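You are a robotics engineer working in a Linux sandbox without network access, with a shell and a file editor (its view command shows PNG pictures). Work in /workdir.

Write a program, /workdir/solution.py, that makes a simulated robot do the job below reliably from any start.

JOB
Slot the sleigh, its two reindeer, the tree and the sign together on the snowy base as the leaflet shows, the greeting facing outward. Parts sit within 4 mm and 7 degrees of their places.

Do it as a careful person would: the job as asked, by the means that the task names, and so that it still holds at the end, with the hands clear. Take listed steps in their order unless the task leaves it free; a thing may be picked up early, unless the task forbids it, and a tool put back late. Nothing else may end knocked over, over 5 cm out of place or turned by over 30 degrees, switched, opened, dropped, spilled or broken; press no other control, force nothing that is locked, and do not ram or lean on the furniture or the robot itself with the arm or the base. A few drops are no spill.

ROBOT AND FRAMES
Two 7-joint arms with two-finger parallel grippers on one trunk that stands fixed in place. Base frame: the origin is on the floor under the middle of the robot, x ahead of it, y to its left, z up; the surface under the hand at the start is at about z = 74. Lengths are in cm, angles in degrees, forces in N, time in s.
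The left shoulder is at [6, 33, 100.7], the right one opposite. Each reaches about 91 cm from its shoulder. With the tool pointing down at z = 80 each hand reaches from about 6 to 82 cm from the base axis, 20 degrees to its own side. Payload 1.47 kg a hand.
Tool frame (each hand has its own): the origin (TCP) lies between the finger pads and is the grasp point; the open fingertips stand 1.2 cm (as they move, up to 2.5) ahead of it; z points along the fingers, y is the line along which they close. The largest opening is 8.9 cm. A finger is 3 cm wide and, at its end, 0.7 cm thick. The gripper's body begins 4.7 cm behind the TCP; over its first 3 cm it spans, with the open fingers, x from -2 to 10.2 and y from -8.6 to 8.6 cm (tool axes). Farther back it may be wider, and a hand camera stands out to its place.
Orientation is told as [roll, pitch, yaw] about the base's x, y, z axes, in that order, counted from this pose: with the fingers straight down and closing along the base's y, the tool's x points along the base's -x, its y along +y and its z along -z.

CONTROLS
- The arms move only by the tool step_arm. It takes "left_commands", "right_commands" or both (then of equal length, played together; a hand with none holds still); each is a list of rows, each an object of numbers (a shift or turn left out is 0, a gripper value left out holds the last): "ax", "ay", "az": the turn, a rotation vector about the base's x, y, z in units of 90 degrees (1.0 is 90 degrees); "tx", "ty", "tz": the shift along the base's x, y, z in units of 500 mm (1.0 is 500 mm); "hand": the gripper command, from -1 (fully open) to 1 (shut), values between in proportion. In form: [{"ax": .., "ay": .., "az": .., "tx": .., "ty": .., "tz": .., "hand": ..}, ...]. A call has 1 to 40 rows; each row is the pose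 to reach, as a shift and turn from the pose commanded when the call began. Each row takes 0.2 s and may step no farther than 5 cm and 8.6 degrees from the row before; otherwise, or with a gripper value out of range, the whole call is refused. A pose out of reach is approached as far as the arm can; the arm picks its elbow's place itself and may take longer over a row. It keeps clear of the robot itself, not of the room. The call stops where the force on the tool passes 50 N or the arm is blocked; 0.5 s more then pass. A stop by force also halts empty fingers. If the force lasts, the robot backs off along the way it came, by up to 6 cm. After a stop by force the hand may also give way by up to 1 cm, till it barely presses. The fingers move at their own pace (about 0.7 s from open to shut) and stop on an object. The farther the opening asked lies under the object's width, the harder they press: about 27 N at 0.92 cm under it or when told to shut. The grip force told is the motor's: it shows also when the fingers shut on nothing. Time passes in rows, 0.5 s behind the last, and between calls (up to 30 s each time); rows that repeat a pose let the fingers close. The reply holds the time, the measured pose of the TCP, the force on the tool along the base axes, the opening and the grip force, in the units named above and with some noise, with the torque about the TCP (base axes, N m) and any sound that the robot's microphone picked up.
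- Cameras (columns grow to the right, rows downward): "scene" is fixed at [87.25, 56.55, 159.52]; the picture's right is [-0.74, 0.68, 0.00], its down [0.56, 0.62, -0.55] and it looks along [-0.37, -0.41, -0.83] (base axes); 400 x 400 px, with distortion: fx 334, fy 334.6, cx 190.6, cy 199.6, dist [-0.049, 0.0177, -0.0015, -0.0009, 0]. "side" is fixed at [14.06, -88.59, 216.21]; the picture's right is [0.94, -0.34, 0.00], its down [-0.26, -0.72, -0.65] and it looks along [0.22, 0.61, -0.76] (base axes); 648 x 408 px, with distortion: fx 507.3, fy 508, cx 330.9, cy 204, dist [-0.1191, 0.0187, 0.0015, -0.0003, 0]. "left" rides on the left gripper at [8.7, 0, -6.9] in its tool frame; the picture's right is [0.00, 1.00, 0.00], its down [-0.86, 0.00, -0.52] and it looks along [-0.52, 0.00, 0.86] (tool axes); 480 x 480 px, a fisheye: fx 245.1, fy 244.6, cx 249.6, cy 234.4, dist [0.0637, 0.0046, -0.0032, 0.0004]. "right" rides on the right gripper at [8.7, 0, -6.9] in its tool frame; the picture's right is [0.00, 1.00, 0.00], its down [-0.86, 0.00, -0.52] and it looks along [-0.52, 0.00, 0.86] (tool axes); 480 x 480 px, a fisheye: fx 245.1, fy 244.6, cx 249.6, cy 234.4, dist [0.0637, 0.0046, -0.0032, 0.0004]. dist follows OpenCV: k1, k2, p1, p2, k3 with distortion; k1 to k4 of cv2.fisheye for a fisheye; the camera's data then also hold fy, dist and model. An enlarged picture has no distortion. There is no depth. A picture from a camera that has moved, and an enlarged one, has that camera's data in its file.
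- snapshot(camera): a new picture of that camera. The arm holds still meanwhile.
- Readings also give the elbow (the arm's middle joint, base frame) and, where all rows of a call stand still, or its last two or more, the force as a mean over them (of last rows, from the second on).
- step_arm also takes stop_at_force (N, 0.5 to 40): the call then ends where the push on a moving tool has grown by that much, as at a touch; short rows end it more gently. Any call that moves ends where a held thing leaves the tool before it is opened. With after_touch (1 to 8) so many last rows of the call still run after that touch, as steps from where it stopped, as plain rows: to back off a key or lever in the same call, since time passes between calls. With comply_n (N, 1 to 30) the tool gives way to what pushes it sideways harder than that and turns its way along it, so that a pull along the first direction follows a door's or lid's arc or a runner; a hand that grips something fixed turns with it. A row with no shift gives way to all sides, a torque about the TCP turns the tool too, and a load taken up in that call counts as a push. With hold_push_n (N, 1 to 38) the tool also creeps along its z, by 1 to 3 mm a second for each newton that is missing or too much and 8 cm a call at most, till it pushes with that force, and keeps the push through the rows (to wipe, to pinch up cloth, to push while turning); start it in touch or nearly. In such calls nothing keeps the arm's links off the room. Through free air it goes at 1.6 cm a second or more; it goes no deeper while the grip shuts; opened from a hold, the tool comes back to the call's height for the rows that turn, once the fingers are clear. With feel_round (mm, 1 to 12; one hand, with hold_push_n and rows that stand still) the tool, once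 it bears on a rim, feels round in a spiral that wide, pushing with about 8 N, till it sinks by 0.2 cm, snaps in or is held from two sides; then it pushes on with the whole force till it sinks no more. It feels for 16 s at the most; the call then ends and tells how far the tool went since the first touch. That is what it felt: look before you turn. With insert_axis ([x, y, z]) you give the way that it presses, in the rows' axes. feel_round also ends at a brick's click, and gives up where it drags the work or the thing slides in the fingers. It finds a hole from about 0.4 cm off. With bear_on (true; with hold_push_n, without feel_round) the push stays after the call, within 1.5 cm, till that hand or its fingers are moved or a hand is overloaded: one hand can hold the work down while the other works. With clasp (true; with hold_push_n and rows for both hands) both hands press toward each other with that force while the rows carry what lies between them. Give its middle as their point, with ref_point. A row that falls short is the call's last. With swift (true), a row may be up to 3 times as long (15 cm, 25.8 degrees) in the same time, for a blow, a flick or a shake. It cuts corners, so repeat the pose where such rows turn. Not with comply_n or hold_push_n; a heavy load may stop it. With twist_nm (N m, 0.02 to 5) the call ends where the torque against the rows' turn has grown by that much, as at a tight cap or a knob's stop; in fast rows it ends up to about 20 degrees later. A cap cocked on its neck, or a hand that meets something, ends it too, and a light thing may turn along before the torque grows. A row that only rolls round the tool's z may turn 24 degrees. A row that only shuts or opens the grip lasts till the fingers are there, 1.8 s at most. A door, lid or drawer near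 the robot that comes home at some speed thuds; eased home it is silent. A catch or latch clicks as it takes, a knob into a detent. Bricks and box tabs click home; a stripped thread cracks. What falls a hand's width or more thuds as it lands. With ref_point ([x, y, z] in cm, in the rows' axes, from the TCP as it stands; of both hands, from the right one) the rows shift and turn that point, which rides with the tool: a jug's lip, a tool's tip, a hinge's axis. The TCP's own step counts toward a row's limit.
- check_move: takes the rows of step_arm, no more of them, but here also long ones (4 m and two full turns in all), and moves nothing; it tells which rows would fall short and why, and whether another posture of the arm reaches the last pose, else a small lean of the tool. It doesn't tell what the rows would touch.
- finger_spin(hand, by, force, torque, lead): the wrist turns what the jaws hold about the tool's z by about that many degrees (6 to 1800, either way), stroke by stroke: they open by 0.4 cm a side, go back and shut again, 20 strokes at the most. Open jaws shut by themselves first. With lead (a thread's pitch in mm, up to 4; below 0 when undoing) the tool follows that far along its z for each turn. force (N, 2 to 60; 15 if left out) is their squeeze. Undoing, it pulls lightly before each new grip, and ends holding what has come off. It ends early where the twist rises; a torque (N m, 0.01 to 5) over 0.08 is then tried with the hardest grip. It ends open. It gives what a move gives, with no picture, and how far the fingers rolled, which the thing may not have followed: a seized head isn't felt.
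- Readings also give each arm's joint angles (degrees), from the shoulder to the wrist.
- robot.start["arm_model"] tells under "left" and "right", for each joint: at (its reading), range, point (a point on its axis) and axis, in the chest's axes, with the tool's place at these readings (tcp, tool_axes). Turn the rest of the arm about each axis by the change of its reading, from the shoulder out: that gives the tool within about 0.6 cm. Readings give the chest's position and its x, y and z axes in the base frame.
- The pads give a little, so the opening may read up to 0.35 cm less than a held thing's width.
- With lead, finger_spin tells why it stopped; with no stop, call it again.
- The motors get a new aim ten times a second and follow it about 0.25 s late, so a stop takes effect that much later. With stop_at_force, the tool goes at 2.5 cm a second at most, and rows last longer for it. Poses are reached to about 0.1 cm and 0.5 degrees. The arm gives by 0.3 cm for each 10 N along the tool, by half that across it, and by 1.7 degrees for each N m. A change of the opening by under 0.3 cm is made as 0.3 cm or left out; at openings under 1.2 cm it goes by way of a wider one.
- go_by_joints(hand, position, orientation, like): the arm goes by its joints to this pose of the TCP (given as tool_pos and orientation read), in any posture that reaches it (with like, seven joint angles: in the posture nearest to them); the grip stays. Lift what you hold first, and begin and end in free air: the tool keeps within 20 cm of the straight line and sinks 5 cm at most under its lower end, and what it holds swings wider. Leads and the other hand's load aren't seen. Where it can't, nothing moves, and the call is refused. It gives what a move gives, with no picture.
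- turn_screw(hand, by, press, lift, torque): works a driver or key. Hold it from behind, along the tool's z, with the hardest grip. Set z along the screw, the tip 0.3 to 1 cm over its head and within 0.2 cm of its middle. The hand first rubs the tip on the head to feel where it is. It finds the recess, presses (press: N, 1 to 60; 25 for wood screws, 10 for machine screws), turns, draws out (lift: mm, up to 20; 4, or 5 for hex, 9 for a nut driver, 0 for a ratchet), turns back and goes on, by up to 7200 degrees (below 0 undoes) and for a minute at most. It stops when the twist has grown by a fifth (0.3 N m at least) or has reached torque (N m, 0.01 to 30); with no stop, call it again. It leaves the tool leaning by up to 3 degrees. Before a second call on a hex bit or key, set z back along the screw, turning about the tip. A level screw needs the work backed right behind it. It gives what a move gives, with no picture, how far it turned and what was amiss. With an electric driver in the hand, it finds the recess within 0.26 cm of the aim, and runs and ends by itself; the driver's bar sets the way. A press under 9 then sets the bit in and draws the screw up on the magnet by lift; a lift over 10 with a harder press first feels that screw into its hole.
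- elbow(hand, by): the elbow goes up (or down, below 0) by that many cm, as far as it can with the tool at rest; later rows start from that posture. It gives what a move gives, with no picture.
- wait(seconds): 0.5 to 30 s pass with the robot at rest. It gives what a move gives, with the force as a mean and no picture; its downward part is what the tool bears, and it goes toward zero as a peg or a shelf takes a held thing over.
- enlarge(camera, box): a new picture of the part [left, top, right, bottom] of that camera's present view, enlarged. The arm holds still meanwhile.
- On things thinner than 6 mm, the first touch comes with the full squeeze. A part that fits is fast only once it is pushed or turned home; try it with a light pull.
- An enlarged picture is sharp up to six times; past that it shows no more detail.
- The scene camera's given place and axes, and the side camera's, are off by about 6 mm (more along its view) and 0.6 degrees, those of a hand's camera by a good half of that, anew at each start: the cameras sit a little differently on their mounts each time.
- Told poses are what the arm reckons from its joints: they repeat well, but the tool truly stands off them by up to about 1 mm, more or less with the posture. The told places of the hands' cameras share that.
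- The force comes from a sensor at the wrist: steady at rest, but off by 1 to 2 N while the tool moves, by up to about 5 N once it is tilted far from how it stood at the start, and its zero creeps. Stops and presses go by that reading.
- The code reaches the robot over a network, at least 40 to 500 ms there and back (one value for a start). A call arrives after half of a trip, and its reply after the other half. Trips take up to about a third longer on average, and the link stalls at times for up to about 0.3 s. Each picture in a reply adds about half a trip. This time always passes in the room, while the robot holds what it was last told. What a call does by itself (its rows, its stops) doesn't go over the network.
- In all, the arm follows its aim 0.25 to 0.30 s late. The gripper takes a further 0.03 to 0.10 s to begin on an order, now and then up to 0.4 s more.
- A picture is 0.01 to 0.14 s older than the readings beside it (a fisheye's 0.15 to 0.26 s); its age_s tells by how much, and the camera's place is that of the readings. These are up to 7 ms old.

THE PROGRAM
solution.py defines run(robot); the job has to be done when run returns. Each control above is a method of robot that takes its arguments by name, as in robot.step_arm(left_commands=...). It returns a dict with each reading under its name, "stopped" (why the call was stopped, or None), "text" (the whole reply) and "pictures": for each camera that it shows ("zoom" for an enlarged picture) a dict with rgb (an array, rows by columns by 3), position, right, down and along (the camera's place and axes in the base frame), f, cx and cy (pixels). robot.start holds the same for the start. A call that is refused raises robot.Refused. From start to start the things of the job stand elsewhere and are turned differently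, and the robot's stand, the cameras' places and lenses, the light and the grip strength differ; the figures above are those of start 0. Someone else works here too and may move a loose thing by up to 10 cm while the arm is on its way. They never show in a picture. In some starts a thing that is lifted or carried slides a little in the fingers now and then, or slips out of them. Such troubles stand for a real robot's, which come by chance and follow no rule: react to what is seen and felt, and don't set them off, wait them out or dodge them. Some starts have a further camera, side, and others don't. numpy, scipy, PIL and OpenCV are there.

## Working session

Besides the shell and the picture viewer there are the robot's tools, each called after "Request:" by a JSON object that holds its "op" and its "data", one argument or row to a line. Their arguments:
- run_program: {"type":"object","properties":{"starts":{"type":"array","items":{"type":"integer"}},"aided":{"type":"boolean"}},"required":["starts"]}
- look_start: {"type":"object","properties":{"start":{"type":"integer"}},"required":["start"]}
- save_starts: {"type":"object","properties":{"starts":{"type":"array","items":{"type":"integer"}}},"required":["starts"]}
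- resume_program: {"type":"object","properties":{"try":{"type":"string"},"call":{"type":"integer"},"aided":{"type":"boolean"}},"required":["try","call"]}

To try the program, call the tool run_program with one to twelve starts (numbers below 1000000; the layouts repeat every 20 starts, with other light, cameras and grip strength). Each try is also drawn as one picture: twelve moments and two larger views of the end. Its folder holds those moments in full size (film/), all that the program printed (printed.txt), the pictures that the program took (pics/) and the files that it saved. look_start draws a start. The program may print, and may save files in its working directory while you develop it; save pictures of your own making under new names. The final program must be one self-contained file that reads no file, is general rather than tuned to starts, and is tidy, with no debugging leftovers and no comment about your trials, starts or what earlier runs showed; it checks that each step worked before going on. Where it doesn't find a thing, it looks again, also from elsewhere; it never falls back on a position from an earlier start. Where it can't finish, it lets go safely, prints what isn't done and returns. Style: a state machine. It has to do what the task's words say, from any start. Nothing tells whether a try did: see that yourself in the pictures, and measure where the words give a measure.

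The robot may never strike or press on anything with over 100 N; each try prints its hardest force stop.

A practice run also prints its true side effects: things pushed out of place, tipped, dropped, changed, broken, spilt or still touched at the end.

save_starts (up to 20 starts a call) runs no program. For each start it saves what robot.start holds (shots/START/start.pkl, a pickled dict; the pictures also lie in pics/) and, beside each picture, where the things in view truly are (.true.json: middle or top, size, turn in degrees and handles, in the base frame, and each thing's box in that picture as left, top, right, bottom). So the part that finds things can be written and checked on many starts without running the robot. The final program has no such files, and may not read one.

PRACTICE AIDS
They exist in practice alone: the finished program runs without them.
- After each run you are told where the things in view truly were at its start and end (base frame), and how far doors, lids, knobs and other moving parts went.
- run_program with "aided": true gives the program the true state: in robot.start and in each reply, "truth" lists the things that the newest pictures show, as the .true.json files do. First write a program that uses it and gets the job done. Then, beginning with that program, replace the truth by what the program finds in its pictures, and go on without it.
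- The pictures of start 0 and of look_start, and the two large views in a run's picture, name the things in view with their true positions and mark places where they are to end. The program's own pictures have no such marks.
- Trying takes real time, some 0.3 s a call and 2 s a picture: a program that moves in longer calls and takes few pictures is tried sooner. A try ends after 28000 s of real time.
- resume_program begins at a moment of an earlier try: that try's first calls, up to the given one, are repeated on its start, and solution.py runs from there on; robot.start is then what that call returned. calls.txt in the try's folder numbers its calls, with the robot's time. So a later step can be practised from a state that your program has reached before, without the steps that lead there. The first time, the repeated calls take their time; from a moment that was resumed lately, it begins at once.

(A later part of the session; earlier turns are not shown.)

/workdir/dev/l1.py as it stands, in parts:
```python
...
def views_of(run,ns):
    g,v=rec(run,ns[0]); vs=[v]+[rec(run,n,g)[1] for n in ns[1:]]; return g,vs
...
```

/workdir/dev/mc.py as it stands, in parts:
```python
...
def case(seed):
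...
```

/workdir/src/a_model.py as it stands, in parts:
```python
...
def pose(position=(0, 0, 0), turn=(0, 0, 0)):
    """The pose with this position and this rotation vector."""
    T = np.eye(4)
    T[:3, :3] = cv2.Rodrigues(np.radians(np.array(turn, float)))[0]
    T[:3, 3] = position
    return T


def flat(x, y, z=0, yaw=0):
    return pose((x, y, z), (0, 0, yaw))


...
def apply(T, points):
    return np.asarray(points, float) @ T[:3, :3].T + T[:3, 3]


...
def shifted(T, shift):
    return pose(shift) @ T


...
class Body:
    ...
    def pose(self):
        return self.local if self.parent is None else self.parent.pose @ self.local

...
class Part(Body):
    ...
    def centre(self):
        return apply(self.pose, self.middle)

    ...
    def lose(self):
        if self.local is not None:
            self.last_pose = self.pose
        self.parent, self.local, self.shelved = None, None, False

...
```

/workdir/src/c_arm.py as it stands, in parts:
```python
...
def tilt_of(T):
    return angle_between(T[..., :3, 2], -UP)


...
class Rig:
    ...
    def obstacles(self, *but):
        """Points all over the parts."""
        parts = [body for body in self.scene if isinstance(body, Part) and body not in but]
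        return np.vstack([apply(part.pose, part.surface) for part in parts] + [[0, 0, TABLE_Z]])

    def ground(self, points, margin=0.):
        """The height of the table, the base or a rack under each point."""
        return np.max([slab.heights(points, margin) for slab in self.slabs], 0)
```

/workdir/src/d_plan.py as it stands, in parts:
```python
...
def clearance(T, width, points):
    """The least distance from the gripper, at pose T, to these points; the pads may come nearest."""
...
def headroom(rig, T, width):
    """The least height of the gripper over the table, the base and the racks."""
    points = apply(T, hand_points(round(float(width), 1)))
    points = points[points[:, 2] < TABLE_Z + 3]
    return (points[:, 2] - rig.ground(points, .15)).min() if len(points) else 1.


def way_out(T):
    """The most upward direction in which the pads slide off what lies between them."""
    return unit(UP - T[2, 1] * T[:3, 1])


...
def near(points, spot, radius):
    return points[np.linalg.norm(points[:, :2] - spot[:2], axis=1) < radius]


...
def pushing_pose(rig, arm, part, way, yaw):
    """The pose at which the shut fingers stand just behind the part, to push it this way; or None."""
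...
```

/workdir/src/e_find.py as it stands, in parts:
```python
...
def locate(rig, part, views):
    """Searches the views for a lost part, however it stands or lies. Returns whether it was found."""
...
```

```bash
cd /workdir; sed -n 1,300p src/f_job.py
```

```text
# ------------------------------------------------------------------ the job

PATIENCE, RECOVERIES, FAILURES = 20, 7, 3
HOME_GAP = 0.08


def descent(T, height, aside=(0, 0), fade=1., gentle=()):
    """Rows down to T from this height; they are short near the gentle heights, where a touch may come.

    They keep to one side of T by the given shift, which fades out below the given height.
    """
    poses = []
    while True:
        poses.append(flat(*np.multiply(aside, np.clip(height / fade, 0, 1)), height) @ T)
        if height <= 0:
            return poses[:1] + poses + [T, T]
        height = max(height - (.15 if any(-.3 < height - h < .45 for h in gentle) else .4), 0)


def beside(arm, T, distance):
    """The pose shifted along its closing line, toward the shoulder."""
    return shifted(T, T[:3, 1] * distance * np.sign(T[:3, 1] @ (arm.shoulder - T[:3, 3])))


def backed_off(T, distance):
    return T @ flat(0, 0, -distance)


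def lower_onto(arm, T, top):
    """Goes over T and comes down on it, gently from where the fingertips pass this height, unless that is blocked."""
    height, way = max(top + arm.hang([T]) + 1 - T[2, 3], 1), way_out(T)
    above = shifted(T, way * height / way[2])
    over = at_height(above, max(arm.pose[2, 3], above[2, 3]))
    arm.must(arm.follow(arm.line(arm.pose, over) + arm.line(over, above, pace=2.5)))
    while True:
        stopped = arm.follow(descent(T, height, way[:2] * height / way[2], height), stop_at_force=5)
        left = arm.pose[2, 3] - T[2, 3]
        if not stopped or left < .15:
            return
        if left > height - .4:
            raise Trouble(stopped)
        height = left


def touch_down(arm, T):
    """Goes on down from T until the fingertips touch."""
    arm.follow([raised(T, -depth) for depth in np.linspace(.05, .6, 12)], stop_at_force=2.5)


def withdraw(arm, opening):
    """Opens the fingers, draws them off, and steps aside for a look."""
    arm.held = None
    arm.grip(opening)
    start = arm.aim
    way = way_out(start)
    up = shifted(start, way * max(arm.clear_height(start) - start[2, 3], 2) / way[2])
    arm.must(arm.follow(arm.line(start, up, pace=2) + arm.line(up, at_height(beside(arm, up, 7), up[2, 3]))))


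def set_free(arm):
    """Takes an empty hand that is down among things up out of them."""
    if arm.held is None and arm.pose[2, 3] < arm.clear_height(arm.pose) - 1:
        withdraw(arm, min(arm.rounded_width + 1.5, FULL_OPENING))


def closes_on(arm, width):
    """Closes the fingers firmly on this width. Returns whether they stopped on something there."""
    arm.grip(max(width - 1.1, 0))
    return abs(arm.width - width + .05) < .13 if width == PLY else abs(arm.width - width + .15) < .5


def take_hold(rig, arm, slab, grasp):
    """Closes the fingers on the base's part or the rack's rails. Returns False if the slab is no longer there."""
    T = slab.pose @ grasp
    arm.other.park()
    arm.travel(at_height(beside(arm, T, 4.5), arm.clear_height(T)), opening_for(handle_width(slab)))
    if not sight(rig, arm, slab, apply(slab.pose, grasp[:3, 3] * [1, 1, 0])):
        find_again(rig, arm, slab)
        return False
    top = near(rig.obstacles(), T[:3, 3], 3)[:, 2].max(initial=slab.pose[2, 3] + RAIL_HEIGHT)
    lower_onto(arm, slab.pose @ grasp, top)
    if not closes_on(arm, handle_width(slab)):
        raise Trouble('the fingers found no hold on the ' + slab.name)
    return True


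def drag(arm, slab, target):
    """Slides the base or a rack, which the hand holds, over the table to the target."""
    start, grasp = slab.pose, inv(slab.pose) @ arm.aim
    shift, turn = difference(target, start)
    path = between(start, target, int(np.linalg.norm(shift) / .45 + abs(turn[2]) / 1.5) + 2)
    try:
        arm.follow([T @ grasp for T in path + path[-1:]], stop_at_force=20)
    finally:
        moved = arm.pose @ inv(grasp)
        slab.local = flat(*moved[:2, 3], start[2, 3], yaw_of(moved))
        slab.drawn += start[0, 3] - moved[0, 3]


def shift_rack(rig, rack, distance):
    """Slides a rack away from the robot by this distance, and finds where it then stands."""
    arm, _, grasp = plan_slide(rig, rack, flat(distance, 0) @ rack.pose)
    if take_hold(rig, arm, rack, grasp):
        drag(arm, rack, flat(distance, 0) @ rack.pose)
        withdraw(arm, opening_for(handle_width(rack)))
        if not sight(rig, arm, rack, apply(rack.pose, grasp[:3, 3] * [1, 1, 0])):
            find_again(rig, arm, rack)


class Job:
    """The state machine. Each state is a method that returns the next state, or None at the end."""

    def __init__(self, robot):
        self.rig = Rig(robot)
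        self.todo, self.failed = list(self.rig.parts), []
        self.uncalibrated = list(self.rig.arms.values())
        self.visits = collections.Counter()
        self.part = self.plan = self.sighted = self.meeting = None
        self.lean, self.catches, self.inspections = (0, 0), 0, 0

    def run(self):
        state = self.stretch
        while state is not None:
            self.visits[state, self.part] += 1
            patient = self.tries(state) <= (RECOVERIES if state == self.recover else PATIENCE)
            try:
                state = state() if patient else self.give_up()
            except Dropped as trouble:
                print('Trouble:', trouble)
                state = self.choose
            except Trouble as trouble:
                print('Trouble:', trouble)
                state = self.recover
        left = self.failed + self.todo
        print('Not done: ' + ', '.join(part.name for part in left) if left else 'All parts are in place.')

    @property
    def arm(self):
        return self.plan.arm

    @property
    def holder(self):
        return next((arm for arm in self.rig.arms.values() if arm.held is not None), None)

    @property
    def seated(self):
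        """The tool's pose when the held part is home."""
        return self.rig.base.pose @ self.plan.goal @ inv(self.part.local)

    def tries(self, state):
        return self.visits[state, self.part]

    def places(self):
        """The points over the base that are still to be reached, each with its arm; the next one comes first."""
        arms = {part: self.rig.arms[part.rack.side] for part in [self.part] + self.todo}
        arms[self.part] = self.arm.other if self.plan.goal is None else self.arm
        return [(arm, apply(part.goal, part.top) + (part.travel + 1) * UP) for part, arm in arms.items()]

    def base_is_far(self):
        """Whether sliding the base helps: for all places once it has a first part to hold it by, later at need."""
        base, places, plan = self.rig.base, self.places(), self.plan
        mounted = len(self.rig.parts) - len(self.todo + self.failed)
        if mounted == 0 or self.tries(self.draw_base) >= 3:
            return False
        if mounted > 1 and plan.goal is not None:
            if plan.arm.slack(raised(base.pose @ plan.goal @ plan.grasp, self.part.travel + 1)) > 1:
                return False
        urgent = places if mounted == 1 else places[:1]
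        excess = overreach(base.pose, urgent)
        return excess > 1 and overreach(base_target(self.rig, places), urgent) + 1 < excess

    def rack_excess(self):
        """By how much the rack that bears the next part stands too far off."""
        part, rack = self.part, self.part.parent
        if rack not in self.rig.racks.values() or self.tries(self.draw_rack) > 3:
            return 0
        point = apply(part.local, part.top - 2 * UP) if part.shelved else apply(part.local, part.middle) + 2 * UP
        return overreach(rack.pose, [(self.rig.arms[rack.side], point)])

    def redo(self, parts):
        """Puts parts that have left their places back at the head of the list."""
        for part in parts:
            part.lose()
        self.todo = [part for part in parts if part not in self.todo] + self.todo

    def post_watcher(self):
        seated = self.rig.base.pose @ self.plan.goal @ self.plan.grasp
        watch(self.arm.other, seated[:3, 3], seated[:3, 1])

    # -- getting ready

    def stretch(self):
        """Brings both arms into an easy posture."""
        for arm in self.rig.arms.values():
            arm.unwind()
        return self.choose

    def choose(self):
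        """Decides what comes next; parts are taken in the leaflet's order."""
        if any(slab.local is None for slab in self.rig.slabs):
            return self.survey
        if self.uncalibrated:
            return self.calibrate
        ready = [part for part in self.todo if not set(part.mates) & set(self.todo + self.failed)]
        if not ready:
            self.part = None
            return self.inspect if self.inspections < 3 else self.restore
        self.part = part = ready[0]
        if not part.shelved and self.sighted is not part:
            return self.seek
        if self.rack_excess() > .5:
            return self.draw_rack
        self.plan = plan_direct(self.rig, part) or plan_relay(self.rig, part)
        if self.plan is None:
            return self.nudge
        return self.draw_base if self.base_is_far() else self.approach

    def survey(self):
        """Finds the base and both racks, and the table's near edge."""
        rig, views = self.rig, []
        for lookout in LOOKOUTS:
            for arm in rig.arms.values():
                arm.travel(arm.on_own_side(*lookout))
            views += [arm.snapshot() for arm in rig.arms.values()]
            missing = [slab for slab in rig.slabs if slab.local is None and not search(rig, slab, views[-2:])]
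            if not missing:
                rig.edge = table_edge(TableMap(views, TABLE_Z, xs=(10, 45))) or rig.edge
                return self.choose
        raise Trouble('the ' + missing[0].name + ' is not to be seen')

    def calibrate(self):
        """Finds how one hand's camera sits on its mount."""
        arm = self.uncalibrated[-1]
        if calibrate(self.rig, arm):
            self.uncalibrated.pop()
        else:
            find_again(self.rig, arm, self.rig.base)
        return self.choose

    def draw_base(self):
        """Slides the base to where the arms reach the places on it, by a part that is then checked like a new one."""
        rig, base = self.rig, self.rig.base
        target, self.sighted = base_target(rig, self.places()), None
        arm, part, grasp = plan_slide(rig, base, target)
        if not take_hold(rig, arm, base, grasp):
            return self.choose
        self.part, self.plan = part, Plan(arm, PLY, inv(part.local) @ grasp, part.goal)
        self.todo.insert(0, part)
        self.lean, self.catches = (0, 0), 0
        arm.take(part, self.plan.grasp)
        drag(arm, base, target)
        self.post_watcher()
        return self.gauge if sight(rig, arm, base, apply(base.pose, part.goal[:3, 3])) else self.lift

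    def draw_rack(self):
        """Slides a rack nearer until the arm reaches the next part."""
        self.sighted = None
        shift_rack(self.rig, self.part.parent, -self.rack_excess() - .5)
        return self.choose

    # -- slotting one part in

    def approach(self):
        """Goes over the part and finds just where it stands in its rack."""
        rig, arm, part = self.rig, self.arm, self.part
        pick = part.pose @ self.plan.grasp
        arm.travel(at_height(beside(arm, pick, 4.5), arm.clear_height(pick)), opening_for(self.plan.width))
        if not part.shelved:
            return self.grip
        if self.plan.goal is not None:
            self.post_watcher()
        view = sight(rig, arm, part.rack, part.centre)
        if view is None:
            find_again(rig, arm, part.rack)
            return self.choose
        if fit([view], [part], rig.scene, slider(part, (0, 1)), (.5, .1), (1.5, 0)).share() > .55:
            return self.grip
        part.lose()
        return self.choose

    def grip(self):
        """Takes the part and lifts it off."""
        rig, arm, part, self.sighted = self.rig, self.arm, self.part, None
        pick, shelved, part.shelved = part.pose @ self.plan.grasp, part.shelved, False
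        around = apply(part.pose, part.rim) if shelved else near(rig.obstacles(), pick[:3, 3], 12)
        part.missed.append(self.plan.grasp)
        lower_onto(arm, pick, around[:, 2].max())
        if self.plan.width != PLY and headroom(rig, pick, self.plan.width) < .1:
            touch_down(arm, pick)
        if not closes_on(arm, self.plan.width):
            raise Trouble('the fingers did not close on the ' + part.name)
        shift, angle = part.misfit(rig.base)
        arm.take(part, self.plan.grasp)
        if self.plan.goal is not None and abs(shift[:2]).max() < .8 and shift[2] < part.depth and angle < 15:
            self.plan = self.plan._replace(goal=min(part.goals, key=lambda goal: abs(rig.base.pose @ goal - part.pose).sum()))
            self.post_watcher()
            return self.insert
        arm.must(arm.move(shifted(pick, 1.5 * way_out(pick)), pace=.5))
        part.missed.pop()
        return self.carry
```

```bash
cd /workdir; sed -n 300,600p src/f_job.py
```

```text
        return self.carry

    def carry(self):
        """Brings the part over its place; finds just where that is, and how the part sits between the pads."""
        rig, arm, part = self.rig, self.arm, self.part
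        if self.plan.goal is None:
            return self.meet
        T = self.seated
        arm.travel(at_height(T, max(arm.clear_height(T), T[2, 3] + part.travel + 2)))
        self.post_watcher()
        if not sight(rig, arm, rig.base, apply(rig.base.pose, self.plan.goal[:3, 3])):
            find_again(rig, arm, rig.base)
            return self.carry
        view = side_view(rig, arm.other, part.centre - 4 * UP, 190)
        if view is not None and fit_slip(rig, arm, view) is not None:
            if part.name == 'sign' and self.tries(self.carry) < 4 and faces_wrong_way(rig, view, part):
                part.local = part.local @ flat(0, 0, 0, 180)
                return self.carry
        if not can_place(rig, part, self.plan.width, inv(part.local), self.plan.goal, 0):
            self.plan = self.plan._replace(goal=None)
            return self.meet
        return self.aim

    def aim(self):
        """Lowers the part to just above its slots and looks once more, also at how its mates lean."""
        rig, arm, part, goal = self.rig, self.arm, self.part, self.plan.goal
        hover = raised(self.seated, part.travel + 1)
        arm.must(arm.follow(arm.line(arm.pose, hover, pace=2) + [hover]))
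        view = sight(rig, arm, rig.base, apply(rig.base.pose, goal[:3, 3]))
        if view is None:
            return self.carry
        side, leans = side_view(rig, arm.other, part.centre), []
        if side is not None:
            fit_slip(rig, arm, side)
        axes, priors = ((0, 1, 5), (.15, .15, 2)) if part.name == 'seat' else ((1, 3, 5), (.1, .3, .3))
        fit([view], [part], rig.scene, slider(part, axes, part.middle), priors)
        for mate in part.mates:
            mate.local, joint = mate.goal, raised(goal, part.depth)[:3, 3]
            match = fit([view] + [side] * (side is not None), [mate], rig.scene, slider(mate, (0, 3), (0, 0, .45)),
                        (.1 if mate.mates else .02, 1.5), (0, 2.5))
            leans.append(apply(mate.local @ inv(mate.goal), joint) - joint)
            mate.local = mate.goal
            if match.count() > 60 and match.share() < .25:
                self.redo([mate])
                return self.put_down
        self.lean, self.catches = (rig.base.pose[:3, :3] @ np.mean(leans or [0 * UP], 0))[:2], 0
        return self.insert

    def insert(self):
        """Slides the part down until it is home or catches."""
        T, part = raised(self.seated, HOME_GAP), self.part
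        way = descent(T, self.arm.pose[2, 3] - T[2, 3], self.lean, part.depth, (part.travel + .1, part.depth + .1, .1))
        self.arm.follow(way, stop_at_force=6)
        return self.gauge

    def gauge(self):
        """Looks from the side whether the part is home, or has given way between the pads."""
        view = side_view(self.rig, self.arm.other, self.part.centre)
        slip = fit_slip(self.rig, self.arm, view) if view is not None else None
        shift, angle = self.part.misfit(self.rig.base)
        if abs(shift[:2]).max() > .7:
            return self.lift
        if shift[2] < .25 and angle < 3:
            return self.release
        return self.insert if slip is not None and slip > .25 else self.feel

    def feel(self):
        """Feels round for the slot where the part has caught; where that does not help, it aims anew."""
        arm, base, start = self.arm, self.rig.base, self.arm.pose
        self.catches += 1
        if self.catches > 3:
            return self.lift
        arm.step([{}] * 2, hold_push_n=9, feel_round=3 if self.catches < 3 else 5, insert_axis=[0, 0, -1])
        shift = (arm.pose - start)[:3, 3]
        if shift[2] < -.2:
            base.local = flat(*shift[:2]) @ base.local
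        return self.insert

    def lift(self):
        """Draws a part that will not go home out again, to aim anew or, after that, to take it afresh."""
        arm = self.arm
        height = self.seated[2, 3] + self.part.travel + 2
        arm.must(arm.move(at_height(arm.aim, max(height, arm.aim[2, 3])), pace=.6))
        return self.carry if self.tries(self.lift) % 3 else self.put_down

    def release(self):
        """Lets go and draws the hand clear."""
        self.part.goal = self.plan.goal
        self.part.attach(self.rig.base, self.part.goal)
        withdraw(self.arm, opening_for(self.plan.width))
        return self.check

    def check(self):
        """Looks from above and from the side whether the part sits in its place."""
        rig, part = self.rig, self.part
        views = [sight(rig, self.arm, rig.base, part.centre), side_view(rig, self.arm.other, part.centre)]
        views = [view for view in views if view is not None]
        if sits_right(rig, part, views):
            self.todo.remove(part)
        else:
            part.lose()
        self.redo(knocked_off(rig, views))
        return self.choose

    # -- passing a part from hand to hand

    def meet(self):
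        """Brings the held part to where the other hand can take it by a grasp that fits."""
        rig, giver, part = self.rig, self.arm, self.part
        giver.other.park()
        giver.travel(at_height(giver.pose, giver.clear_height(giver.pose)))
        fit_load(rig, giver, [giver.look(part.centre, 380)])
        meeting = plan_meeting(rig, giver, part, inv(part.local), self.plan.width)
        if meeting is None:
            return self.put_down
        _, self.meeting, T = meeting
        giver.travel(T @ inv(part.local))
        lookout = beside(giver.other, backed_off(T @ self.meeting.grasp, 13), 12 if self.plan.width == PLY else 0)
        giver.other.travel(lookout, opening_for(self.meeting.width) + .8)
        return self.hand_over

    def hand_over(self):
        """The other hand looks, closes in and takes the part; then the first lets go."""
        rig, giver, part, plan = self.rig, self.arm, self.part, self.meeting
        taker = plan.arm
        views = [giver.look(part.centre, 380), taker.look(part.centre, 260)]
        if not fit_load(rig, giver, views):
            return self.back_away
        ways = [backed_off(part.pose @ plan.grasp, distance) for distance in (12, 7)]
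        taker.must(taker.follow(taker.line(taker.pose, ways[0], pace=2) + taker.line(*ways, pace=2) + ways[1:]))
        if not (fit_load(rig, giver, views + [taker.look(part.centre, 260)])
                and hands_clear(inv(part.local), self.plan.width, plan.grasp, plan.width, .1)):
            return self.back_away
        T = part.pose @ plan.grasp
        way = [backed_off(T, distance) for distance in np.r_[7, np.linspace(7, 0, 15), 0]]
        if taker.follow(way, stop_at_force=4) or not closes_on(taker, plan.width):
            return self.back_away
        opening, self.plan = opening_for(self.plan.width), plan
        taker.take(part, plan.grasp)
        giver.grip(opening)
        giver.must(giver.move(backed_off(giver.aim, 12), pace=1.5))
        giver.park()
        return self.carry

    def back_away(self):
        """Takes the other hand off a part that it could not take."""
        taker = self.arm.other
        taker.grip(opening_for(self.meeting.width) + .8)
        taker.must(taker.move(backed_off(self.part.pose @ self.meeting.grasp, 15), pace=1.5))
        return self.meet if self.tries(self.back_away) % 2 else self.put_down

    # -- when something has gone wrong

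    def recover(self):
        """Frees the hands and brings them into an easy posture; a held part stays held."""
        for arm in sorted(self.rig.arms.values(), key=lambda arm: arm.held is not None):
            set_free(arm)
            arm.unwind()
        if self.holder is None:
            return self.choose
        return self.carry if self.holder.held in self.todo else self.put_down

    def seek(self):
        """Looks for a part that is not where it ought to be: where it last was, then farther and farther off."""
        rig, part = self.rig, self.part
        part.lose()
        last = apply(part.last_pose, part.middle)
        spots = [last] + [last + [x, y, 0] for x, y in ((-13, 0), (0, 13), (0, -13), (9, 0))]
        for spot in spots + [slab.pose[:3, 3] for slab in (part.rack, rig.base)]:
            views = look_round(rig, spot)
            self.redo(knocked_off(rig, views))
            if locate(rig, part, views):
                shift, angle = part.misfit(rig.base)
                if np.linalg.norm(shift) < .3 and angle < 5:
                    part.attach(rig.base, part.goal)
                    self.todo.remove(part)
                self.sighted = part
                return self.choose
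        return self.give_up

    def nudge(self):
        """Pushes a part that no hand can take, with shut fingers, to where there is more room."""
        rig, part, self.sighted = self.rig, self.part, None
        push = plan_push(rig, part) if not part.shelved and self.tries(self.nudge) % 4 else None
        if push is None:
            return self.postpone
        arm, T, shift = push
        arm.other.park()
        arm.travel(at_height(T, arm.clear_height(T)), 0)
        lower_onto(arm, T, near(rig.obstacles(), T[:3, 3], 12)[:, 2].max())
        if headroom(rig, T, 0) < .1:
            touch_down(arm, T)
            T = at_height(T, arm.pose[2, 3] + .07)
        arm.follow(arm.line(T, shifted(T, shift), pace=.5), stop_at_force=7)
        part.attach(None, shifted(part.pose, (arm.pose - T)[:3, 3]))
        arm.must(arm.move(shifted(arm.pose, UP - .4 * unit(shift))))
        return self.choose

    def postpone(self):
        """Leaves a part that no hand can get at until the others have made room."""
        if self.tries(self.postpone) > 2:
            return self.give_up
        self.todo.remove(self.part)
        self.todo.append(self.part)
        return self.choose

    def put_down(self):
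        """Lays the held part on a free spot of the table."""
        rig, arm = self.rig, self.holder
        part, spot = arm.held, free_spot(rig, arm)
        arm.other.park()
        T = tool_at(spot, yaw_and_tilt(arm.pose)[0])
        T = raised(T, arm.hang([T]) - .5)
        arm.travel(raised(T, 4))
        arm.follow(descent(T, 4), stop_at_force=3)
        part.lose()
        withdraw(arm, opening_for(min(arm.width, 7.8)))
        return self.choose

    def give_up(self):
        """Leaves the present part undone and goes on with the others, or ends."""
        if self.part in self.todo:
            self.todo.remove(self.part)
            self.failed.append(self.part)
            self.visits.clear()
            if len(self.failed) < FAILURES:
                return self.recover
        return None if self.tries(self.finish) > 1 else self.finish

    # -- ending

    def inspect(self):
        """Looks the whole scene over from both sides; parts that are off go back on the list."""
        rig, views = self.rig, []
        for arm in rig.arms.values():
            for end in (-9, 9):
                focus = apply(rig.base.pose, (end, 0, 3))
                hover_over(arm, focus, 90 * np.sign(end), 34, 25)
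                if not views and not sight(rig, arm, rig.base, focus):
                    find_again(rig, arm, rig.base)
                    return self.inspect
                views.append(side_view(rig, arm, focus, 260))
            arm.park()
        views = [view for view in views if view is not None]
        off = [part for part in rig.parts if part not in self.todo + self.failed and not sits_right(rig, part, views, True)]
        self.redo(off)
        self.inspections += 1 if off else 3
        return self.choose

    def restore(self):
        """Slides the racks back to where they stood."""
        for rack in self.rig.racks.values():
            if rack.drawn > 2:
                shift_rack(self.rig, rack, rack.drawn)
                return self.restore
        return self.finish

    def finish(self):
        """Lets go of whatever is held and parks the arms."""
        self.part = None
        self.failed, self.todo = self.failed + self.todo, []
        for arm in self.rig.arms.values():
            set_free(arm)
        if self.holder is not None:
            self.put_down()
        for arm in self.rig.arms.values():
            arm.park()
        return None


def run(robot):
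    Job(robot).run()
```

```bash
cd /workdir; ./build.sh; cat dev/footer.py dev/h_drop.py; cat dev/mc.py dev/mc2.py; cat dev/q3.py; cat dev/sum.py
```

```text
# ---- development aids
import pickle, sys, time, traceback
np.set_printoptions(precision=2, suppress=True, linewidth=220)
_log = open('log.txt', 'w'); _S = dict(t=0, n=0, job=None, calls=0)
def log(*a): print('%6.1f' % _S['t'], *a, file=_log, flush=True)
def _par(b): return None if b.parent is None else getattr(b.parent, 'name', None) or b.parent.side
_view = Arm.view
def view(self, picture):
    v = _view(self, picture); _S['n'] += 1; v.n = _S['n']; v.rgb = picture['rgb']; g = self.rig
    p = {k: w for k, w in picture.items() if k != 'rgb'}; p['png'] = cv2.imencode('.png', picture['rgb'])[1]
    v.rec = dict(truth=_S.get('truth'), pic=p, side=self.side, t=_S['t'], state=_S.get('state'), part=_S.get('part'),
                 arms={s: (a.pose, a.width, a.mount_error) for s, a in g.arms.items()}, edge=g.edge,
                 bodies=[(_par(b), b.local) for b in (g.base, *g.racks.values(), *g.parts)], goals=[p.goal for p in g.parts])
    pickle.dump(v.rec, open('v%03d.pkl' % v.n, 'wb'))
    return v
Arm.view = view
_fit = fit
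def fit(views, targets, scene, place, priors, spans=None, reach=4):
    t = time.process_time(); m = _fit(views, targets, scene, place, priors, spans, reach)
    log('   fit', sys._getframe(1).f_code.co_name, [v.n for v in views], targets[0].name, 'x', m.x, 'sp', m.spread, 'share %.2f' % m.share(), m.count(), 'sup', m.support)
    return m
_call = Rig.call
def call(self, control, **kw):
    _S['calls'] += 1
    if _S['calls'] > _S.get('cap', 1000): raise SystemExit('call cap')
    try: r = _call(self, control, **kw)
    except Trouble as e: log('REFUSED', control, e); raise
    _S['t'] = r.get('t', _S['t'])
    if control not in ('snapshot', 'enlarge'):
        side = kw.get('hand') or ('left' if 'left_commands' in kw else 'right'); a = self.arms[side]; j = _S['job']; extra = ''
        if a.held is not None and j.plan.goal is not None and _S.get('state') in ('aim', 'insert', 'feel'):
            e = inv(self.base.pose @ j.plan.goal) @ a.held.pose; extra = 'err %s %s' % ((10 * e[:3, 3]).round(1), turn_of(e).round(1))
        txt = [l.replace('the force on the tool changed by as much as was asked', 'FORCE')[:70] for l in r['text'].split('\n') if not l.startswith(('left', 'right', 'chest', 't:'))]
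        log('  ', side, len(kw.get(side + '_commands', [])) or control, {k: v for k, v in kw.items() if k in ('stop_at_force', 'feel_round')} or '', a.pose[:3, 3], 'tilt %d' % tilt_of(a.pose), 'j', a.joints.round().astype(int), 'r%d' % a.roll_at(a.pose), 'w', a.width, 'F', np.array(r[side + '_wrist_force']), extra, txt or '')
    if 'truth' in r and control in ('snapshot', 'enlarge'):
        _S['truth'] = r['truth']['things'] if isinstance(r['truth'], dict) else r['truth']
    return r
Rig.call = call
def _true(p):
    c = [t for t in _S.get('truth') or [] if p.name.rstrip('s') in t['name']]
    if c and p.local is not None:
        t = min(c, key=lambda t: np.linalg.norm(t['centre'] - p.centre)); z = apply(p.pose, p.rim)[:, 2]
        log('   TRUE', p.name, ((t['centre'] - p.centre) @ p.pose[:3, :3]).round(1), t['centre'], t['yaw'], t['tilt'], t['foot_top_z'], 'model %.1f %.1f' % (z.min(), z.max()))
def _dump(j):
    g = j.rig; ix = lambda p: None if p is None else g.parts.index(p)
    pl = lambda p: p and (p.arm.side, *p[1:])
    return dict(bodies=[(_par(b), b.local) for b in g.slabs + g.parts], drawn=[s.drawn for s in g.slabs], edge=g.edge,
                parts=[(p.goal, p.shelved, p.last_pose) for p in g.parts], mounts={s: (a.mount_error, a.held_width, a.aim) for s, a in g.arms.items()},
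                todo=[ix(p) for p in j.todo], part=ix(j.part), sighted=ix(j.sighted), plan=pl(j.plan), meeting=pl(j.meeting), lean=j.lean, catches=j.catches)
_states = {}
def _wrap(name, f):
    def g(self, *a):
        _S['job'] = self; _S['state'] = name; _S['part'] = self.part and self.rig.parts.index(self.part); t0 = time.process_time()
        log(name.upper(), self.part and (self.part.name, _S['part']), '#%d' % _S['calls'])
        if name in ('choose', 'carry', 'meet', 'aim'):
            _states[_S['calls'], name] = _dump(self); pickle.dump(_states, open('states.pkl', 'wb'))
        try: return f(self, *a)
        except Trouble as e: log('TROUBLE', e); raise
        except Exception: log('CRASH', traceback.format_exc()); raise
        finally:
            if time.process_time() - t0 > 4: log('   cpu %.0f s' % (time.process_time() - t0))
            if name in ('carry', 'aim', 'gauge', 'check', 'seek', 'meet', 'hand_over', 'approach') and self.part: _true(self.part)
            if name == 'choose' and self.part and self.plan and not self.part.shelved and self.sighted is self.part:
                T = self.part.pose @ self.plan.grasp
                log('   plan', self.plan.arm.side, 'w %.2f' % self.plan.width, 'direct' if self.plan.goal is not None else 'relay', 'at', self.plan.grasp[:3, 3], 'z', self.plan.grasp[:3, 2], 'y', self.plan.grasp[:3, 1], 'tilt %d' % tilt_of(T))
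            if name == 'seek' and self.part.local is not None:
                p = self.part; log('   found', p.centre, 'slope %d' % np.degrees(np.arccos(min(1, abs(p.pose[2, :3] @ p.normal)))), 'up', p.pose[:3, 2], 'on', _par(p))
            if name in ('calibrate',): log('mounts', [np.r_[a.mount_error[:3, 3], turn_of(a.mount_error)] for a in self.rig.arms.values()])
            if name in ('survey', 'draw_base', 'draw_rack', 'calibrate', 'restore'): log('slabs', [b.local is not None and np.r_[b.pose[:3, 3], yaw_of(b.pose)] for b in self.rig.slabs], self.rig.edge)
    g.__name__ = name
    return g
_HELPERS = ('run', 'places', 'rack_excess', 'base_is_far', 'post_watcher', 'tries', 'redo')
def _wrap_all():
    for _n, _f in list(vars(Job).items()):
        if callable(_f) and _n not in _HELPERS and not _n.startswith('_'): setattr(Job, _n, _wrap(_n, _f))
# practice harness: lets parts fall on the way, to exercise the recovery
_travel = Arm.travel; _H = dict(done=set())
_S['cap'] = 1500
def _htravel(self, T, opening=None):
    if 'rng' not in _H:
        st = self.rig.robot.start; _H['rng'] = np.random.default_rng(int(st['pictures']['left']['rgb'].astype(int).sum()) % 100000)
        _H['set'] = {k for k in range(19) if _H['rng'].random() < .4}; log('DROPSET', _H['set'])
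    if self.held is not None and _S.get('state') == 'carry' and _S['part'] in _H['set'] - _H['done']:
        _H['done'].add(_S['part']); a = _H['rng'].uniform(-.15, 1.0)
        self.other.make_way(self.pose[:3, 3], T[:3, 3])
        up = at_height(self.pose, self.clear_height(T)); rows = self.line(self.pose, up, pace=3); over = self.line(up, at_height(T, up[2, 3]), self.joints[6])
        self.follow(rows[:max(1, int(len(rows) * (1 + a / .15)))] if a < 0 else rows + over[:int(a * len(over)) + 1])
        w = self.held_width; self.grip(w + 1); self.grip(0)
    return _travel(self, T, opening)
Arm.travel = _htravel
from lib import *
import sys
def case(seed):
    rng=np.random.default_rng(seed)
    while True:
        n=int(rng.integers(20)); k=int(rng.integers(19)); j,g=layout(n)
        if k>0:
            j.part=g.parts[1]; j.todo=g.parts[1:]; j.plan=Plan(g.arms['left'],PLY,None,j.part.goal)
            if overreach(g.base.pose,j.places())>1: g.base.local=base_target(g,j.places())
        for q in g.parts[:k]: q.attach(g.base,q.goal); q.shelved=False
        p=g.parts[k]; a,b=p.centre,apply(g.base.pose@p.goal,p.middle); p.lose()
        for t in range(30):
            c=a+(b-a)*rng.uniform(0,1.1)+np.r_[rng.normal(size=2)*5,0]
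            T=flat(c[0],c[1],0,rng.uniform(0,360))@pose(turn=(180*rng.integers(2),0,0))@inv(p.plate.frame)@pose(-p.middle)
            pts=apply(T,p.surface); under=pts[pts[:,2]<0]; cen=under[:,:2].mean(0)
            rows=np.c_[under[:,:2]-cen,np.ones(len(under))]; pl=linprog([0,0,1],-rows,-g.ground(under),bounds=(None,None)).x
            if pl is None or np.hypot(*pl[:2])>.7: continue
            turn=unit(np.cross(UP,np.r_[-pl[:2],1]))*np.degrees(np.arctan(np.hypot(*pl[:2])))
            p.local=pose(np.r_[cen,pl[2]],turn)@pose(-under.mean(0))@T
            o=near(g.obstacles(p),p.centre,12); pts=apply(p.pose,p.surface)[::3]
            if len(o) and np.linalg.norm(o[:,None]-pts,axis=2).min()<.3: continue
            if p.name=='seat' and p.local[2,2]<0: p.local=p.local@OVER
            b_=[s for s in g.slabs if s.heights(p.centre[None])[0]>TABLE_Z]; p.attach(b_[0] if b_ else None)
            j.part=p; j.todo=g.parts[k:]
            if j.rack_excess()>.5: p.parent.local=flat(-j.rack_excess()-.5,0)@p.parent.local
            return j,g,p,n,np.degrees(np.arctan(np.hypot(*pl[:2])))
if __name__=='__main__':
  for seed in (eval(sys.argv[1])):
    j,g,p,n,slope=case(seed); t=time.time(); pl=plan_direct(g,p) or plan_relay(g,p)
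    sl=max(a.slack(tool_at(p.centre+2*UP,0)) for a in g.arms.values())
    print(seed,'L%d'%n,p.name,p.centre.round(1),'slope %d'%slope,p.parent and p.parent.name,'slack %.0f'%sl,'->',pl and '%s w%.1f tilt %d %s'%(pl.arm.side,pl.width,tilt_of(p.pose@pl.grasp),'direct' if pl.goal is not None else ''),'%.0fs'%(time.time()-t),flush=True)
from mc import *
for seed in eval(sys.argv[1]):
    j,g,p,n,slope=case(seed); print(seed,p.name,p.centre.round(1),'slope %d'%slope,p.parent and p.parent.name,end=': ')
    for it in range(4):
        t=time.time(); pl=plan_direct(g,p) or plan_relay(g,p)
        if pl: print('PLAN w%.1f'%pl.width,'(%.0fs)'%(time.time()-t),'' if pl.goal is not None or plan_meeting(g,pl.arm,p,pl.grasp,pl.width) else 'via table',end=''); break
        t=time.time(); pu=plan_push(g,p)
        if not pu: print('NONE',end=''); break
        a,T,sh=pu; p.attach(None,resting(g,p,shifted(p.pose,sh-.5*unit(sh)))); print('push',a.side,sh[:2].round(1),'tilt %d'%tilt_of(T),'(%.0fs)'%(time.time()-t),end=' > ')
    print(flush=True)
from l1 import *
g,vs=views_of('019_start3',range(62,66)); p=g.parts[13]; p.lose(); 
sil=[Silhouette(v,p,g.scene) for v in vs]; ims=[]; C=np.array([46.9,-10.7,74.3])
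for v in vs:
    x,y=np.clip(v.pixels(C),45,435).astype(int); ims.append(cv2.resize(v.rgb[y-45:y+45,x-45:x+45],None,fx=4,fy=4,interpolation=cv2.INTER_CUBIC))
    r=v.rgb[y-25:y+25,x-25:x+25].reshape(-1,3).astype(int); f=v.image[y-25:y+25,x-25:x+25].reshape(-1,3); k=np.argsort(-f[:,0])[:60]; print(r[k].mean(0),f[k].mean(0),np.median(f,0)); k=np.argsort(-f[:,1])[:60]; print('  ',r[k].mean(0),f[k].mean(0))
for v,s in zip(vs,sil):
    x,y=np.clip(v.pixels(C),45,435).astype(int); ims.append(cv2.resize(np.dstack([(s.evidence[y-45:y+45,x-45:x+45]*127+127).astype(np.uint8)]*3),None,fx=4,fy=4))
save('s.png',ims,4); print(PALETTE[SHADE['tan']],PALETTE[SHADE['amber']],PALETTE[SHADE['table']],FEATURES)
import sys,re,glob
AB=dict(APPROACH='a',GRIP='g',CARRY='c',AIM='m',INSERT='i',GAUGE='u',FEEL='F',RELEASE='r',CHECK='k',CHOOSE='')
verbose='-v' in sys.argv
for pat in [a for a in sys.argv[1:] if a!='-v']:
  for d in sorted(glob.glob(f'/workdir/runs/{pat}*')):
    out=[]; cur=None; L=open(d+'/log.txt').read().split('\n')
    for l in L:
        m=re.match(r"\s*([\d.]+) ([A-Z_]+) (None|\('([a-z ]+)', (\d+)\))",l)
        if m and m.group(2)!='TRUE':
            st=m.group(2)
            if st=='CHOOSE': continue
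            key=m.group(5)
            if key!=cur or not out: out.append('\n  '*verbose+' | %s:'%((m.group(4) or '')[:5]+(key or ''))); cur=key
            out[-1]+=AB.get(st,' '+st.lower()+' ')
        elif 'TROUBLE' in l or 'CRASH' in l or 'REFUSED' in l: out[-1]+='<%s>'%l[7:60]
        elif 'fit fit_slip' in l:
            x=[float(v) for v in re.search(r'x \[([^\]]*)\]',l).group(1).split()]; sh=float(re.search(r'share ([\d.]+)',l).group(1))
            if verbose or max(abs(x[0]),abs(x[1]),abs(x[2])/8)>.25 or sh<.66: out[-1]+='(%.2f %.2f %.1f s%.2f)'%(*x,sh)
        elif 'fit sits_right' in l:
            x=[float(v) for v in re.search(r'x \[([^\]]*)\]',l).group(1).split()]; sh=float(re.search(r'share ([\d.]+)',l).group(1))
            if verbose or max(map(abs,x[:3]))>.2 or max(map(abs,x[3:]))>3 or sh<.7: out[-1]+='[%s %s s%.2f]'%(re.search(r'\] ([a-z ]+) x',l).group(1)[:5],' '.join('%.2f'%v for v in x[:3])+' '+' '.join('%.1f'%v for v in x[3:]),sh)
        elif 'fit side_view' in l:
            sh=float(re.search(r'share ([\d.]+)',l).group(1))
            if sh<.6: out[-1]+='{side %.2f}'%sh
        elif ' plan ' in l: out[-1]+='{%s}'%' '.join(l.split()[2:6]+l.split()[-2:])
        elif ' found ' in l: out[-1]+='{%s}'%re.sub(r'up \[.*\] ','',' '.join(l.split()[2:]))
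    s=''.join(out)
    if not verbose: s=re.sub(r' \| [a-z ]+\d+:agcmiurk(?= \|)','.',s)
    print(d.split('/')[-1],s,'\n')
```

```bash
cd /workdir; cat dev/lib.py dev/l1.py dev/show.py dev/p3.py dev/x4.py| cut -c1-220; ls runs | tail -20; df -h /workdir | tail -1
```

```text
import sys,glob,pickle,json,time,os
import numpy as np
np.set_printoptions(precision=3,suppress=True,linewidth=200)
for _f in sorted(glob.glob('/workdir/src/[a-z]_*.py')): exec(compile(open(_f).read(),_f,'exec'))
def load(pat): return [pickle.load(open(f,'rb')) for f in sorted(glob.glob(pat))]
def toolT(r,h):
    T=np.eye(4); T[:3,:3]=Rotation.from_euler('xyz',r[h+'_orientation'],degrees=True).as_matrix(); T=T@DOWN; T[:3,3]=r[h+'_tool_pos']; return T
class FakeArm:
    def __init__(s,six=np.zeros(6)): s.mount_error=twist(np.array(six,float))
CAL0={'left':FakeArm([-0.231,-0.424,-0.075,0.19,-0.791,-0.135]),'right':FakeArm([-0.254,0.194,0.498,-0.026,-0.208,0.221])}
def handbody(r,h):
    b=Body(h+' hand',hand_solids(r[h+'_width']),2); b.local=toolT(r,h); return b
def mkview(p,arms=CAL0,r=None):
    r=r or p['read']; h=min(('left','right'),key=lambda h:np.linalg.norm((toolT(r,h)@CAMERA_MOUNT)[:3,3]-p['position']))
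    v=View(p,arms[h],toolT(r,h),[handbody(r,k) for k in('left','right')]); v.rgb=p['rgb']; v.side=h; return v
def overlay(v,targets,scene,k=2,gamma=.8):
    im=cv2.resize(((v.rgb/255.)**gamma*255).astype(np.uint8),None,fx=k,fy=k,interpolation=cv2.INTER_CUBIC)
    e=Edges(v,targets,scene)
    if len(e):
        o,f=e.measure(3)
        for p,a,b in zip(e.pixels,o,f):
            cv2.circle(im,tuple(np.rint(((p+.5)*k-.5)*16).astype(int)),12,(0,255,0) if b and abs(a)<.7 else (255,255,0) if b and abs(a)<1.5 else (255,0,0),-1,cv2.LINE_AA,4)
    return im
def save(name,ims,n=2):
    ims=list(ims)
    while len(ims)%n: ims.append(ims[0]*0)
    cv2.imwrite('/workdir/tmp/'+name,np.vstack([np.hstack(ims[i:i+n]) for i in range(0,len(ims),n)])[...,::-1])
def world():
    base=make_base(); racks={s:make_rack(s) for s in('left','right')}
    parts=[Part(k,racks[r],a,b,c) for k,r,a,b,c in LEAFLET]; return base,racks,parts

class Rb:
    class Refused(Exception): pass
    start=pickle.load(open('/workdir/shots/0/start.pkl','rb'))
def rundir(run): return glob.glob(f'/workdir/runs/{run}')[0] if '_' in str(run) else glob.glob(f'/workdir/runs/{int(run):03d}_*')[0]
def rec(run,n,g=None):
    r=pickle.load(open(f'{rundir(run)}/v{n:03d}.pkl','rb')); fresh=g is None; g=g or Rig(Rb())
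    for s,(T,w,M) in r['arms'].items():
        a=g.arms[s]; a.width=w; a.body=Body('hand',hand_solids(round(float(np.clip(w,0,8.88)),1)),2); a.body.local=T
        if fresh: a.mount_error=M
    if fresh:
        names={'base':g.base,'left rack':g.racks['left'],'right rack':g.racks['right'],None:None,**g.arms}
        for b,(par,L) in zip((g.base,*g.racks.values(),*g.parts),r['bodies']):
            b.parent,b.local=names[par],L
            if par in g.arms: g.arms[par].held=b
        for b,G in zip(g.parts,r.get('goals',[])): b.goal=G
        for b in g.parts: b.shelved=b.parent is b.rack and abs(b.local-b.home)[:3,:3].max()<1e-6
        g.edge=r.get('edge',25)
    p=dict(r['pic']); p['rgb']=cv2.imdecode(p['png'],1); v=g.arms[r['side']].view(p); v.rgb=p['rgb']; v.rec=r
    return g,v

def layout(n):
    """a Job whose slabs stand as in shots/n"""
    class R(Rb): start=pickle.load(open(f'/workdir/shots/{n}/start.pkl','rb'))
    j=Job(R()); g=j.rig; th=json.load(open(f'/workdir/shots/{n}/pics/000_scene.true.json'))['things']
    get=lambda k:[t for t in th if k in t['name']][0]
    b=get('snowy'); g.base.local=flat(*b['centre'][:2],75.6,b['yaw'])
    for side,key,ix in (('left','backrest',5),('right','sleigh seat',4)):
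        t=get(key); p=g.parts[ix]; T=flat(0,0,0,t['yaw']); c=apply(T@p.home,p.middle)
        g.racks[side].local=flat(t['centre'][0]-c[0],t['centre'][1]-c[1],75.3,t['yaw'])
    g.edge=21; return j,g
from lib import *
def views_of(run,ns):
    g,v=rec(run,ns[0]); vs=[v]+[rec(run,n,g)[1] for n in ns[1:]]; return g,vs
def truth_near(v,p):
    c=[t for t in v.rec['truth'] or [] if p.name.rstrip('s') in t['name']]
    m=apply(p.pose,p.middle); return min(c,key=lambda t:np.linalg.norm(t['centre']-m)) if c else None
def cropv(g,v,p,h=60,k=2):
    c=v.pixels(apply(p.pose,p.middle)); im=overlay(v,[p],g.scene,k); x,y=(np.clip(c,h,480-h)*k).astype(int); return im[y-h*k:y+h*k,x-h*k:x+h*k]
if __name__=='__main__':
  ims=[]
  for run,n in (('012_start10',92),('012_start20',38),('012_start32',32),('012_start32',58),('012_start34',77),('012_start10',77)):
    g,vs=views_of(run,range(n,n+4)); p=g.parts[vs[0].rec['part']]; t=time.time()
    sil=[Silhouette(v,p,g.scene) for v in vs]; t1=time.time(); L=likely_poses(p,sil,6); print(run,p.name,len(crossings(sil)),'%.1f %.1f'%(t1-t,time.time()-t1))
    res=[]
    for sc,T in L:
        p.attach(None,T); m=fit(vs,[p],g.scene,slider(p,range(6),p.middle),(.3,.3,.3,6,6,6),reach=5)
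        print('   %.2f'%sc,m.x,'share %.2f'%m.share(),m.count(),apply(p.pose,p.middle),'tilt %.0f'%np.degrees(np.arccos(abs(p.pose[2,:3]@p.normal))),'up',p.pose[:3,2].round(2),'low %.2f'%apply(p.pose,p.rim)[:,2].min()); 
    p.attach(None,max(res,key=lambda r:r[0])[1]); t=truth_near(vs[-1],p); print('   true',t and (t['centre'],t['tilt'],t['foot_top_z']))
    ims+=[cropv(g,v,p,50) for v in vs]
  save('s.png',ims,8)
from lib import *
run=sys.argv[1]; raw='raw' in sys.argv; ims=[]; ns=[a for a in sys.argv[2:] if a!='raw']
for n in ns:
    g,v=rec(run,int(n)); k=2 if len(ns)<=4 else 1
    im=cv2.resize(v.rgb,None,fx=k,fy=k,interpolation=cv2.INTER_CUBIC) if raw else overlay(v,g.scene,g.scene,k)
    cv2.putText(im,'%s %s %s'%(n,v.rec['state'],v.rec['part']),(5,18),0,.6,(255,0,255),2); ims.append(im)
save('s.png',ims,min(len(ims),2 if len(ns)<=4 else 4))
from lib import *
for n in map(int,sys.argv[1:]):
    j,g=layout(n); out=[]; b0=np.r_[g.base.pose[:2,3],yaw_of(g.base.pose)]
    for k,p in enumerate(g.parts):
        j.part=p
        if j.rack_excess()>.5: p.rack.local=flat(-j.rack_excess()-.5,0)@p.rack.local
        j.plan=pl=plan_direct(g,p)
        if pl is None: out.append('%d NOPLAN'%k); p.attach(g.base,p.goal); j.todo.remove(p); continue
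        if j.base_is_far(): g.base.local=base_target(g,j.places()); j.plan=pl=plan_direct(g,p); out.append('slide%d'%k)
        a=pl.arm; T=g.base.pose@pl.goal@pl.grasp
        o=a.other; got=[]; o.travel=got.append; watch(o,T[:3,3],T[:3,1]); W=got[0] if got else o.pose; o.body.local=W; look=unit((T-W@CAMERA_MOUNT)[:3,3]*[1,1,0])
        ask=np.degrees(np.arccos(abs(look@unit(T[:3,1]*[1,1,0])))); gap=gap_to_line(apply(W,[[0,0,0],[0,0,-WRIST_BACK]]),a.shoulder,T[:3,3])
        if ask>62 or o.strain(W)>1.5 or gap<17 or a.strain(raised(T,3))>1: out.append('%d:ask%d st%.1f gap%d/w%.1f'%(k,ask,o.strain(W),gap,a.strain(raised(T,3))))
        p.goal=pl.goal; p.attach(g.base,pl.goal); j.todo.remove(p)
    print(n,b0.round(),np.r_[g.base.pose[:2,3],yaw_of(g.base.pose)].round(),' | '.join(out),flush=True)

def run(robot):
    robot.start['pictures']={s:robot.snapshot(camera=s)['pictures'][s] for s in ('left','right')}
    g=Rig(robot); a=g.arms['right']
    def show(tag):
        r=robot.snapshot(camera='scene'); th=r['truth']['things'] if isinstance(r['truth'],dict) else r['truth']
        B=flat(*[t for t in th if 'base' in t['name']][0]['centre'][:2],75.6,-162)
        print(tag,a.pose[:3,3],a.force,[(t['name'][-9:],apply(inv(B),t['centre']).round(2).tolist(),t['tilt'],t['foot_top_z']) for t in th if any(k in t['name'] for k in('antler','deer')) and abs(apply(inv(B),t['centre']
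    show('hover'); T=raised(a.pose,-2.55)
    a.follow(descent(a,raised(T,.2),[1.6,.8])); show('0.2 above')
    a.follow([T,T]); show('home')
    a.grip(1.3); show('open')
    robot.wait(seconds=3); show('wait')
    a.move(raised(T,5),pace=1); show('up')
    robot.wait(seconds=20); show('wait')
    a.move(T,pace=1); a.grip(0); show('regrip'); a.follow([raised(T,-.3)]*3); show('pushed'); a.follow([T]*3); show('back'); a.grip(1.3); show('open'); a.move(raised(T,5),pace=1); show('up')
    a.move(T,pace=1); a.grip(0); show('regrip'); a.follow([raised(T,-.3)]*3); show('pushed'); a.grip(1.3); show('open'); a.move(raised(T,5),pace=1); show('up')
012_start28
012_start29
012_start31
012_start32
012_start34
013_start27
014_start27
015_start26
016_start0
016_start27
017_start10
017_start20
017_start32
017_start34
018_start1
018_start23
018_start5
018_start6
019_start3
019_start8
/dev/vda        252G  4.3G   77G   6% /
```

```bash
cd /workdir/dev; export PYTHONDONTWRITEBYTECODE=1; cat > mc4.py <<'Q'
from mc import *
def why(rig, part, T, way):
    others, points = near(rig.obstacles(part), part.centre, 40), apply(part.pose, part.surface[::2])
    tree = cKDTree(np.vstack([others, [0, 0, 0]]))
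    if any(clearance(shifted(T, way_out(T) * back), 0, others) < .3 for back in (0, 2, 4, 7)):
        return 'blocked'
    gap, sunk = min(tree.query(points)[0].min() - .05, .3), max((rig.ground(points) - points[:, 2]).max(), 0)
    for run in np.arange(.5, 14, .5):
        hand, moved = shifted(T, run * way), points + max(run - .5, 0) * way
        r=[clearance(hand, 0, others) < .3, not 0 < headroom(rig, hand, 0), not headroom(rig, hand, 0) < headroom(rig, T, 0) + .3, tree.query(moved)[0].min() < gap, (rig.ground(moved) - moved[:, 2]).max() > sunk + .15]
        if any(r): return '%.1f:%s'%(run,'+'.join(n for n,b in zip(('hand','low','high','part','sunk'),r) if b))
    return 'free'
for seed in eval(sys.argv[1]):
    j,g,p,n,slope=case(seed); print(seed,p.name,p.centre.round(1),'slope %d'%slope,p.parent and p.parent.name, 'up',(p.pose[:3,:3]@p.normal).round(2))
    for heading in range(0,360,30):
        way=flat(0,0,0,heading)[:3,0]; out=[]
        for arm,spin in itertools.product(g.arms.values(),(0,90,180,270)):
            T=pushing_pose(g,arm,p,way,heading+spin)
            if T is not None and tilt_of(T)<40: out.append(why(g,p,T,way))
        print('  ',heading,sorted(set(out)))
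Q
python mc4.py "(0,50,153)"
```

```text
0 body [ 71.1 -15.1  75.3] slope 24 None up [-0.16 -0.38 -0.91]
   0 []
   30 ['0.5:low']
   60 []
   90 ['blocked']
   120 ['1.0:sunk']
   150 ['1.0:sunk']
   180 ['1.0:sunk', 'blocked']
   210 ['1.5:sunk', 'blocked']
   240 ['1.0:sunk', 'blocked']
   270 ['1.0:sunk', 'blocked']
   300 []
   330 []
50 antlers [ 72.7 -13.8  75.2] slope 23 None up [0.4  0.   0.91]
   0 ['blocked']
   30 ['blocked']
   60 ['blocked']
   90 ['1.0:hand', 'blocked']
   120 ['1.0:hand', '1.5:hand+sunk', 'blocked']
   150 ['1.0:sunk', 'blocked']
   180 ['0.5:hand', '1.0:sunk']
   210 ['blocked']
   240 ['blocked']
   270 ['blocked']
   300 ['blocked']
   330 ['blocked']
153 star [65.5 28.4 74.9] slope 23 None up [ 0.27  0.3  -0.92]
   0 ['1.5:sunk', 'blocked']
   30 ['1.0:sunk', 'blocked']
   60 ['blocked']
   90 []
   120 ['1.5:sunk', 'blocked']
   150 []
   180 []
   210 []
   240 []
   270 []
   300 []
   330 ['blocked']
```

```bash
cd /workdir/dev; export PYTHONDONTWRITEBYTECODE=1; cat > q4.py <<'Q'
from l1 import *
g,vs=views_of('019_start3',range(62,66)); p=g.parts[13]; p.lose(); t=time.time()
print(locate(g,p,vs), p.local is not None and p.centre, time.time()-t)
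Q
python q4.py
```

```text
Traceback (most recent call last):
  File "/workdir/dev/q4.py", line 3, in <module>
    print(locate(g,p,vs), p.local is not None and p.centre, time.time()-t)
          ~~~~~~^^^^^^^^
  File "/workdir/src/e_find.py", line 231, in locate
    if part.name not in ('wall', 'body') and part.local[:3, 0] @ part.last_pose[:3, 0] < 0:
                                                                 ~~~~~~~~~~~~~~^^^^^^^
TypeError: 'NoneType' object is not subscriptable
```

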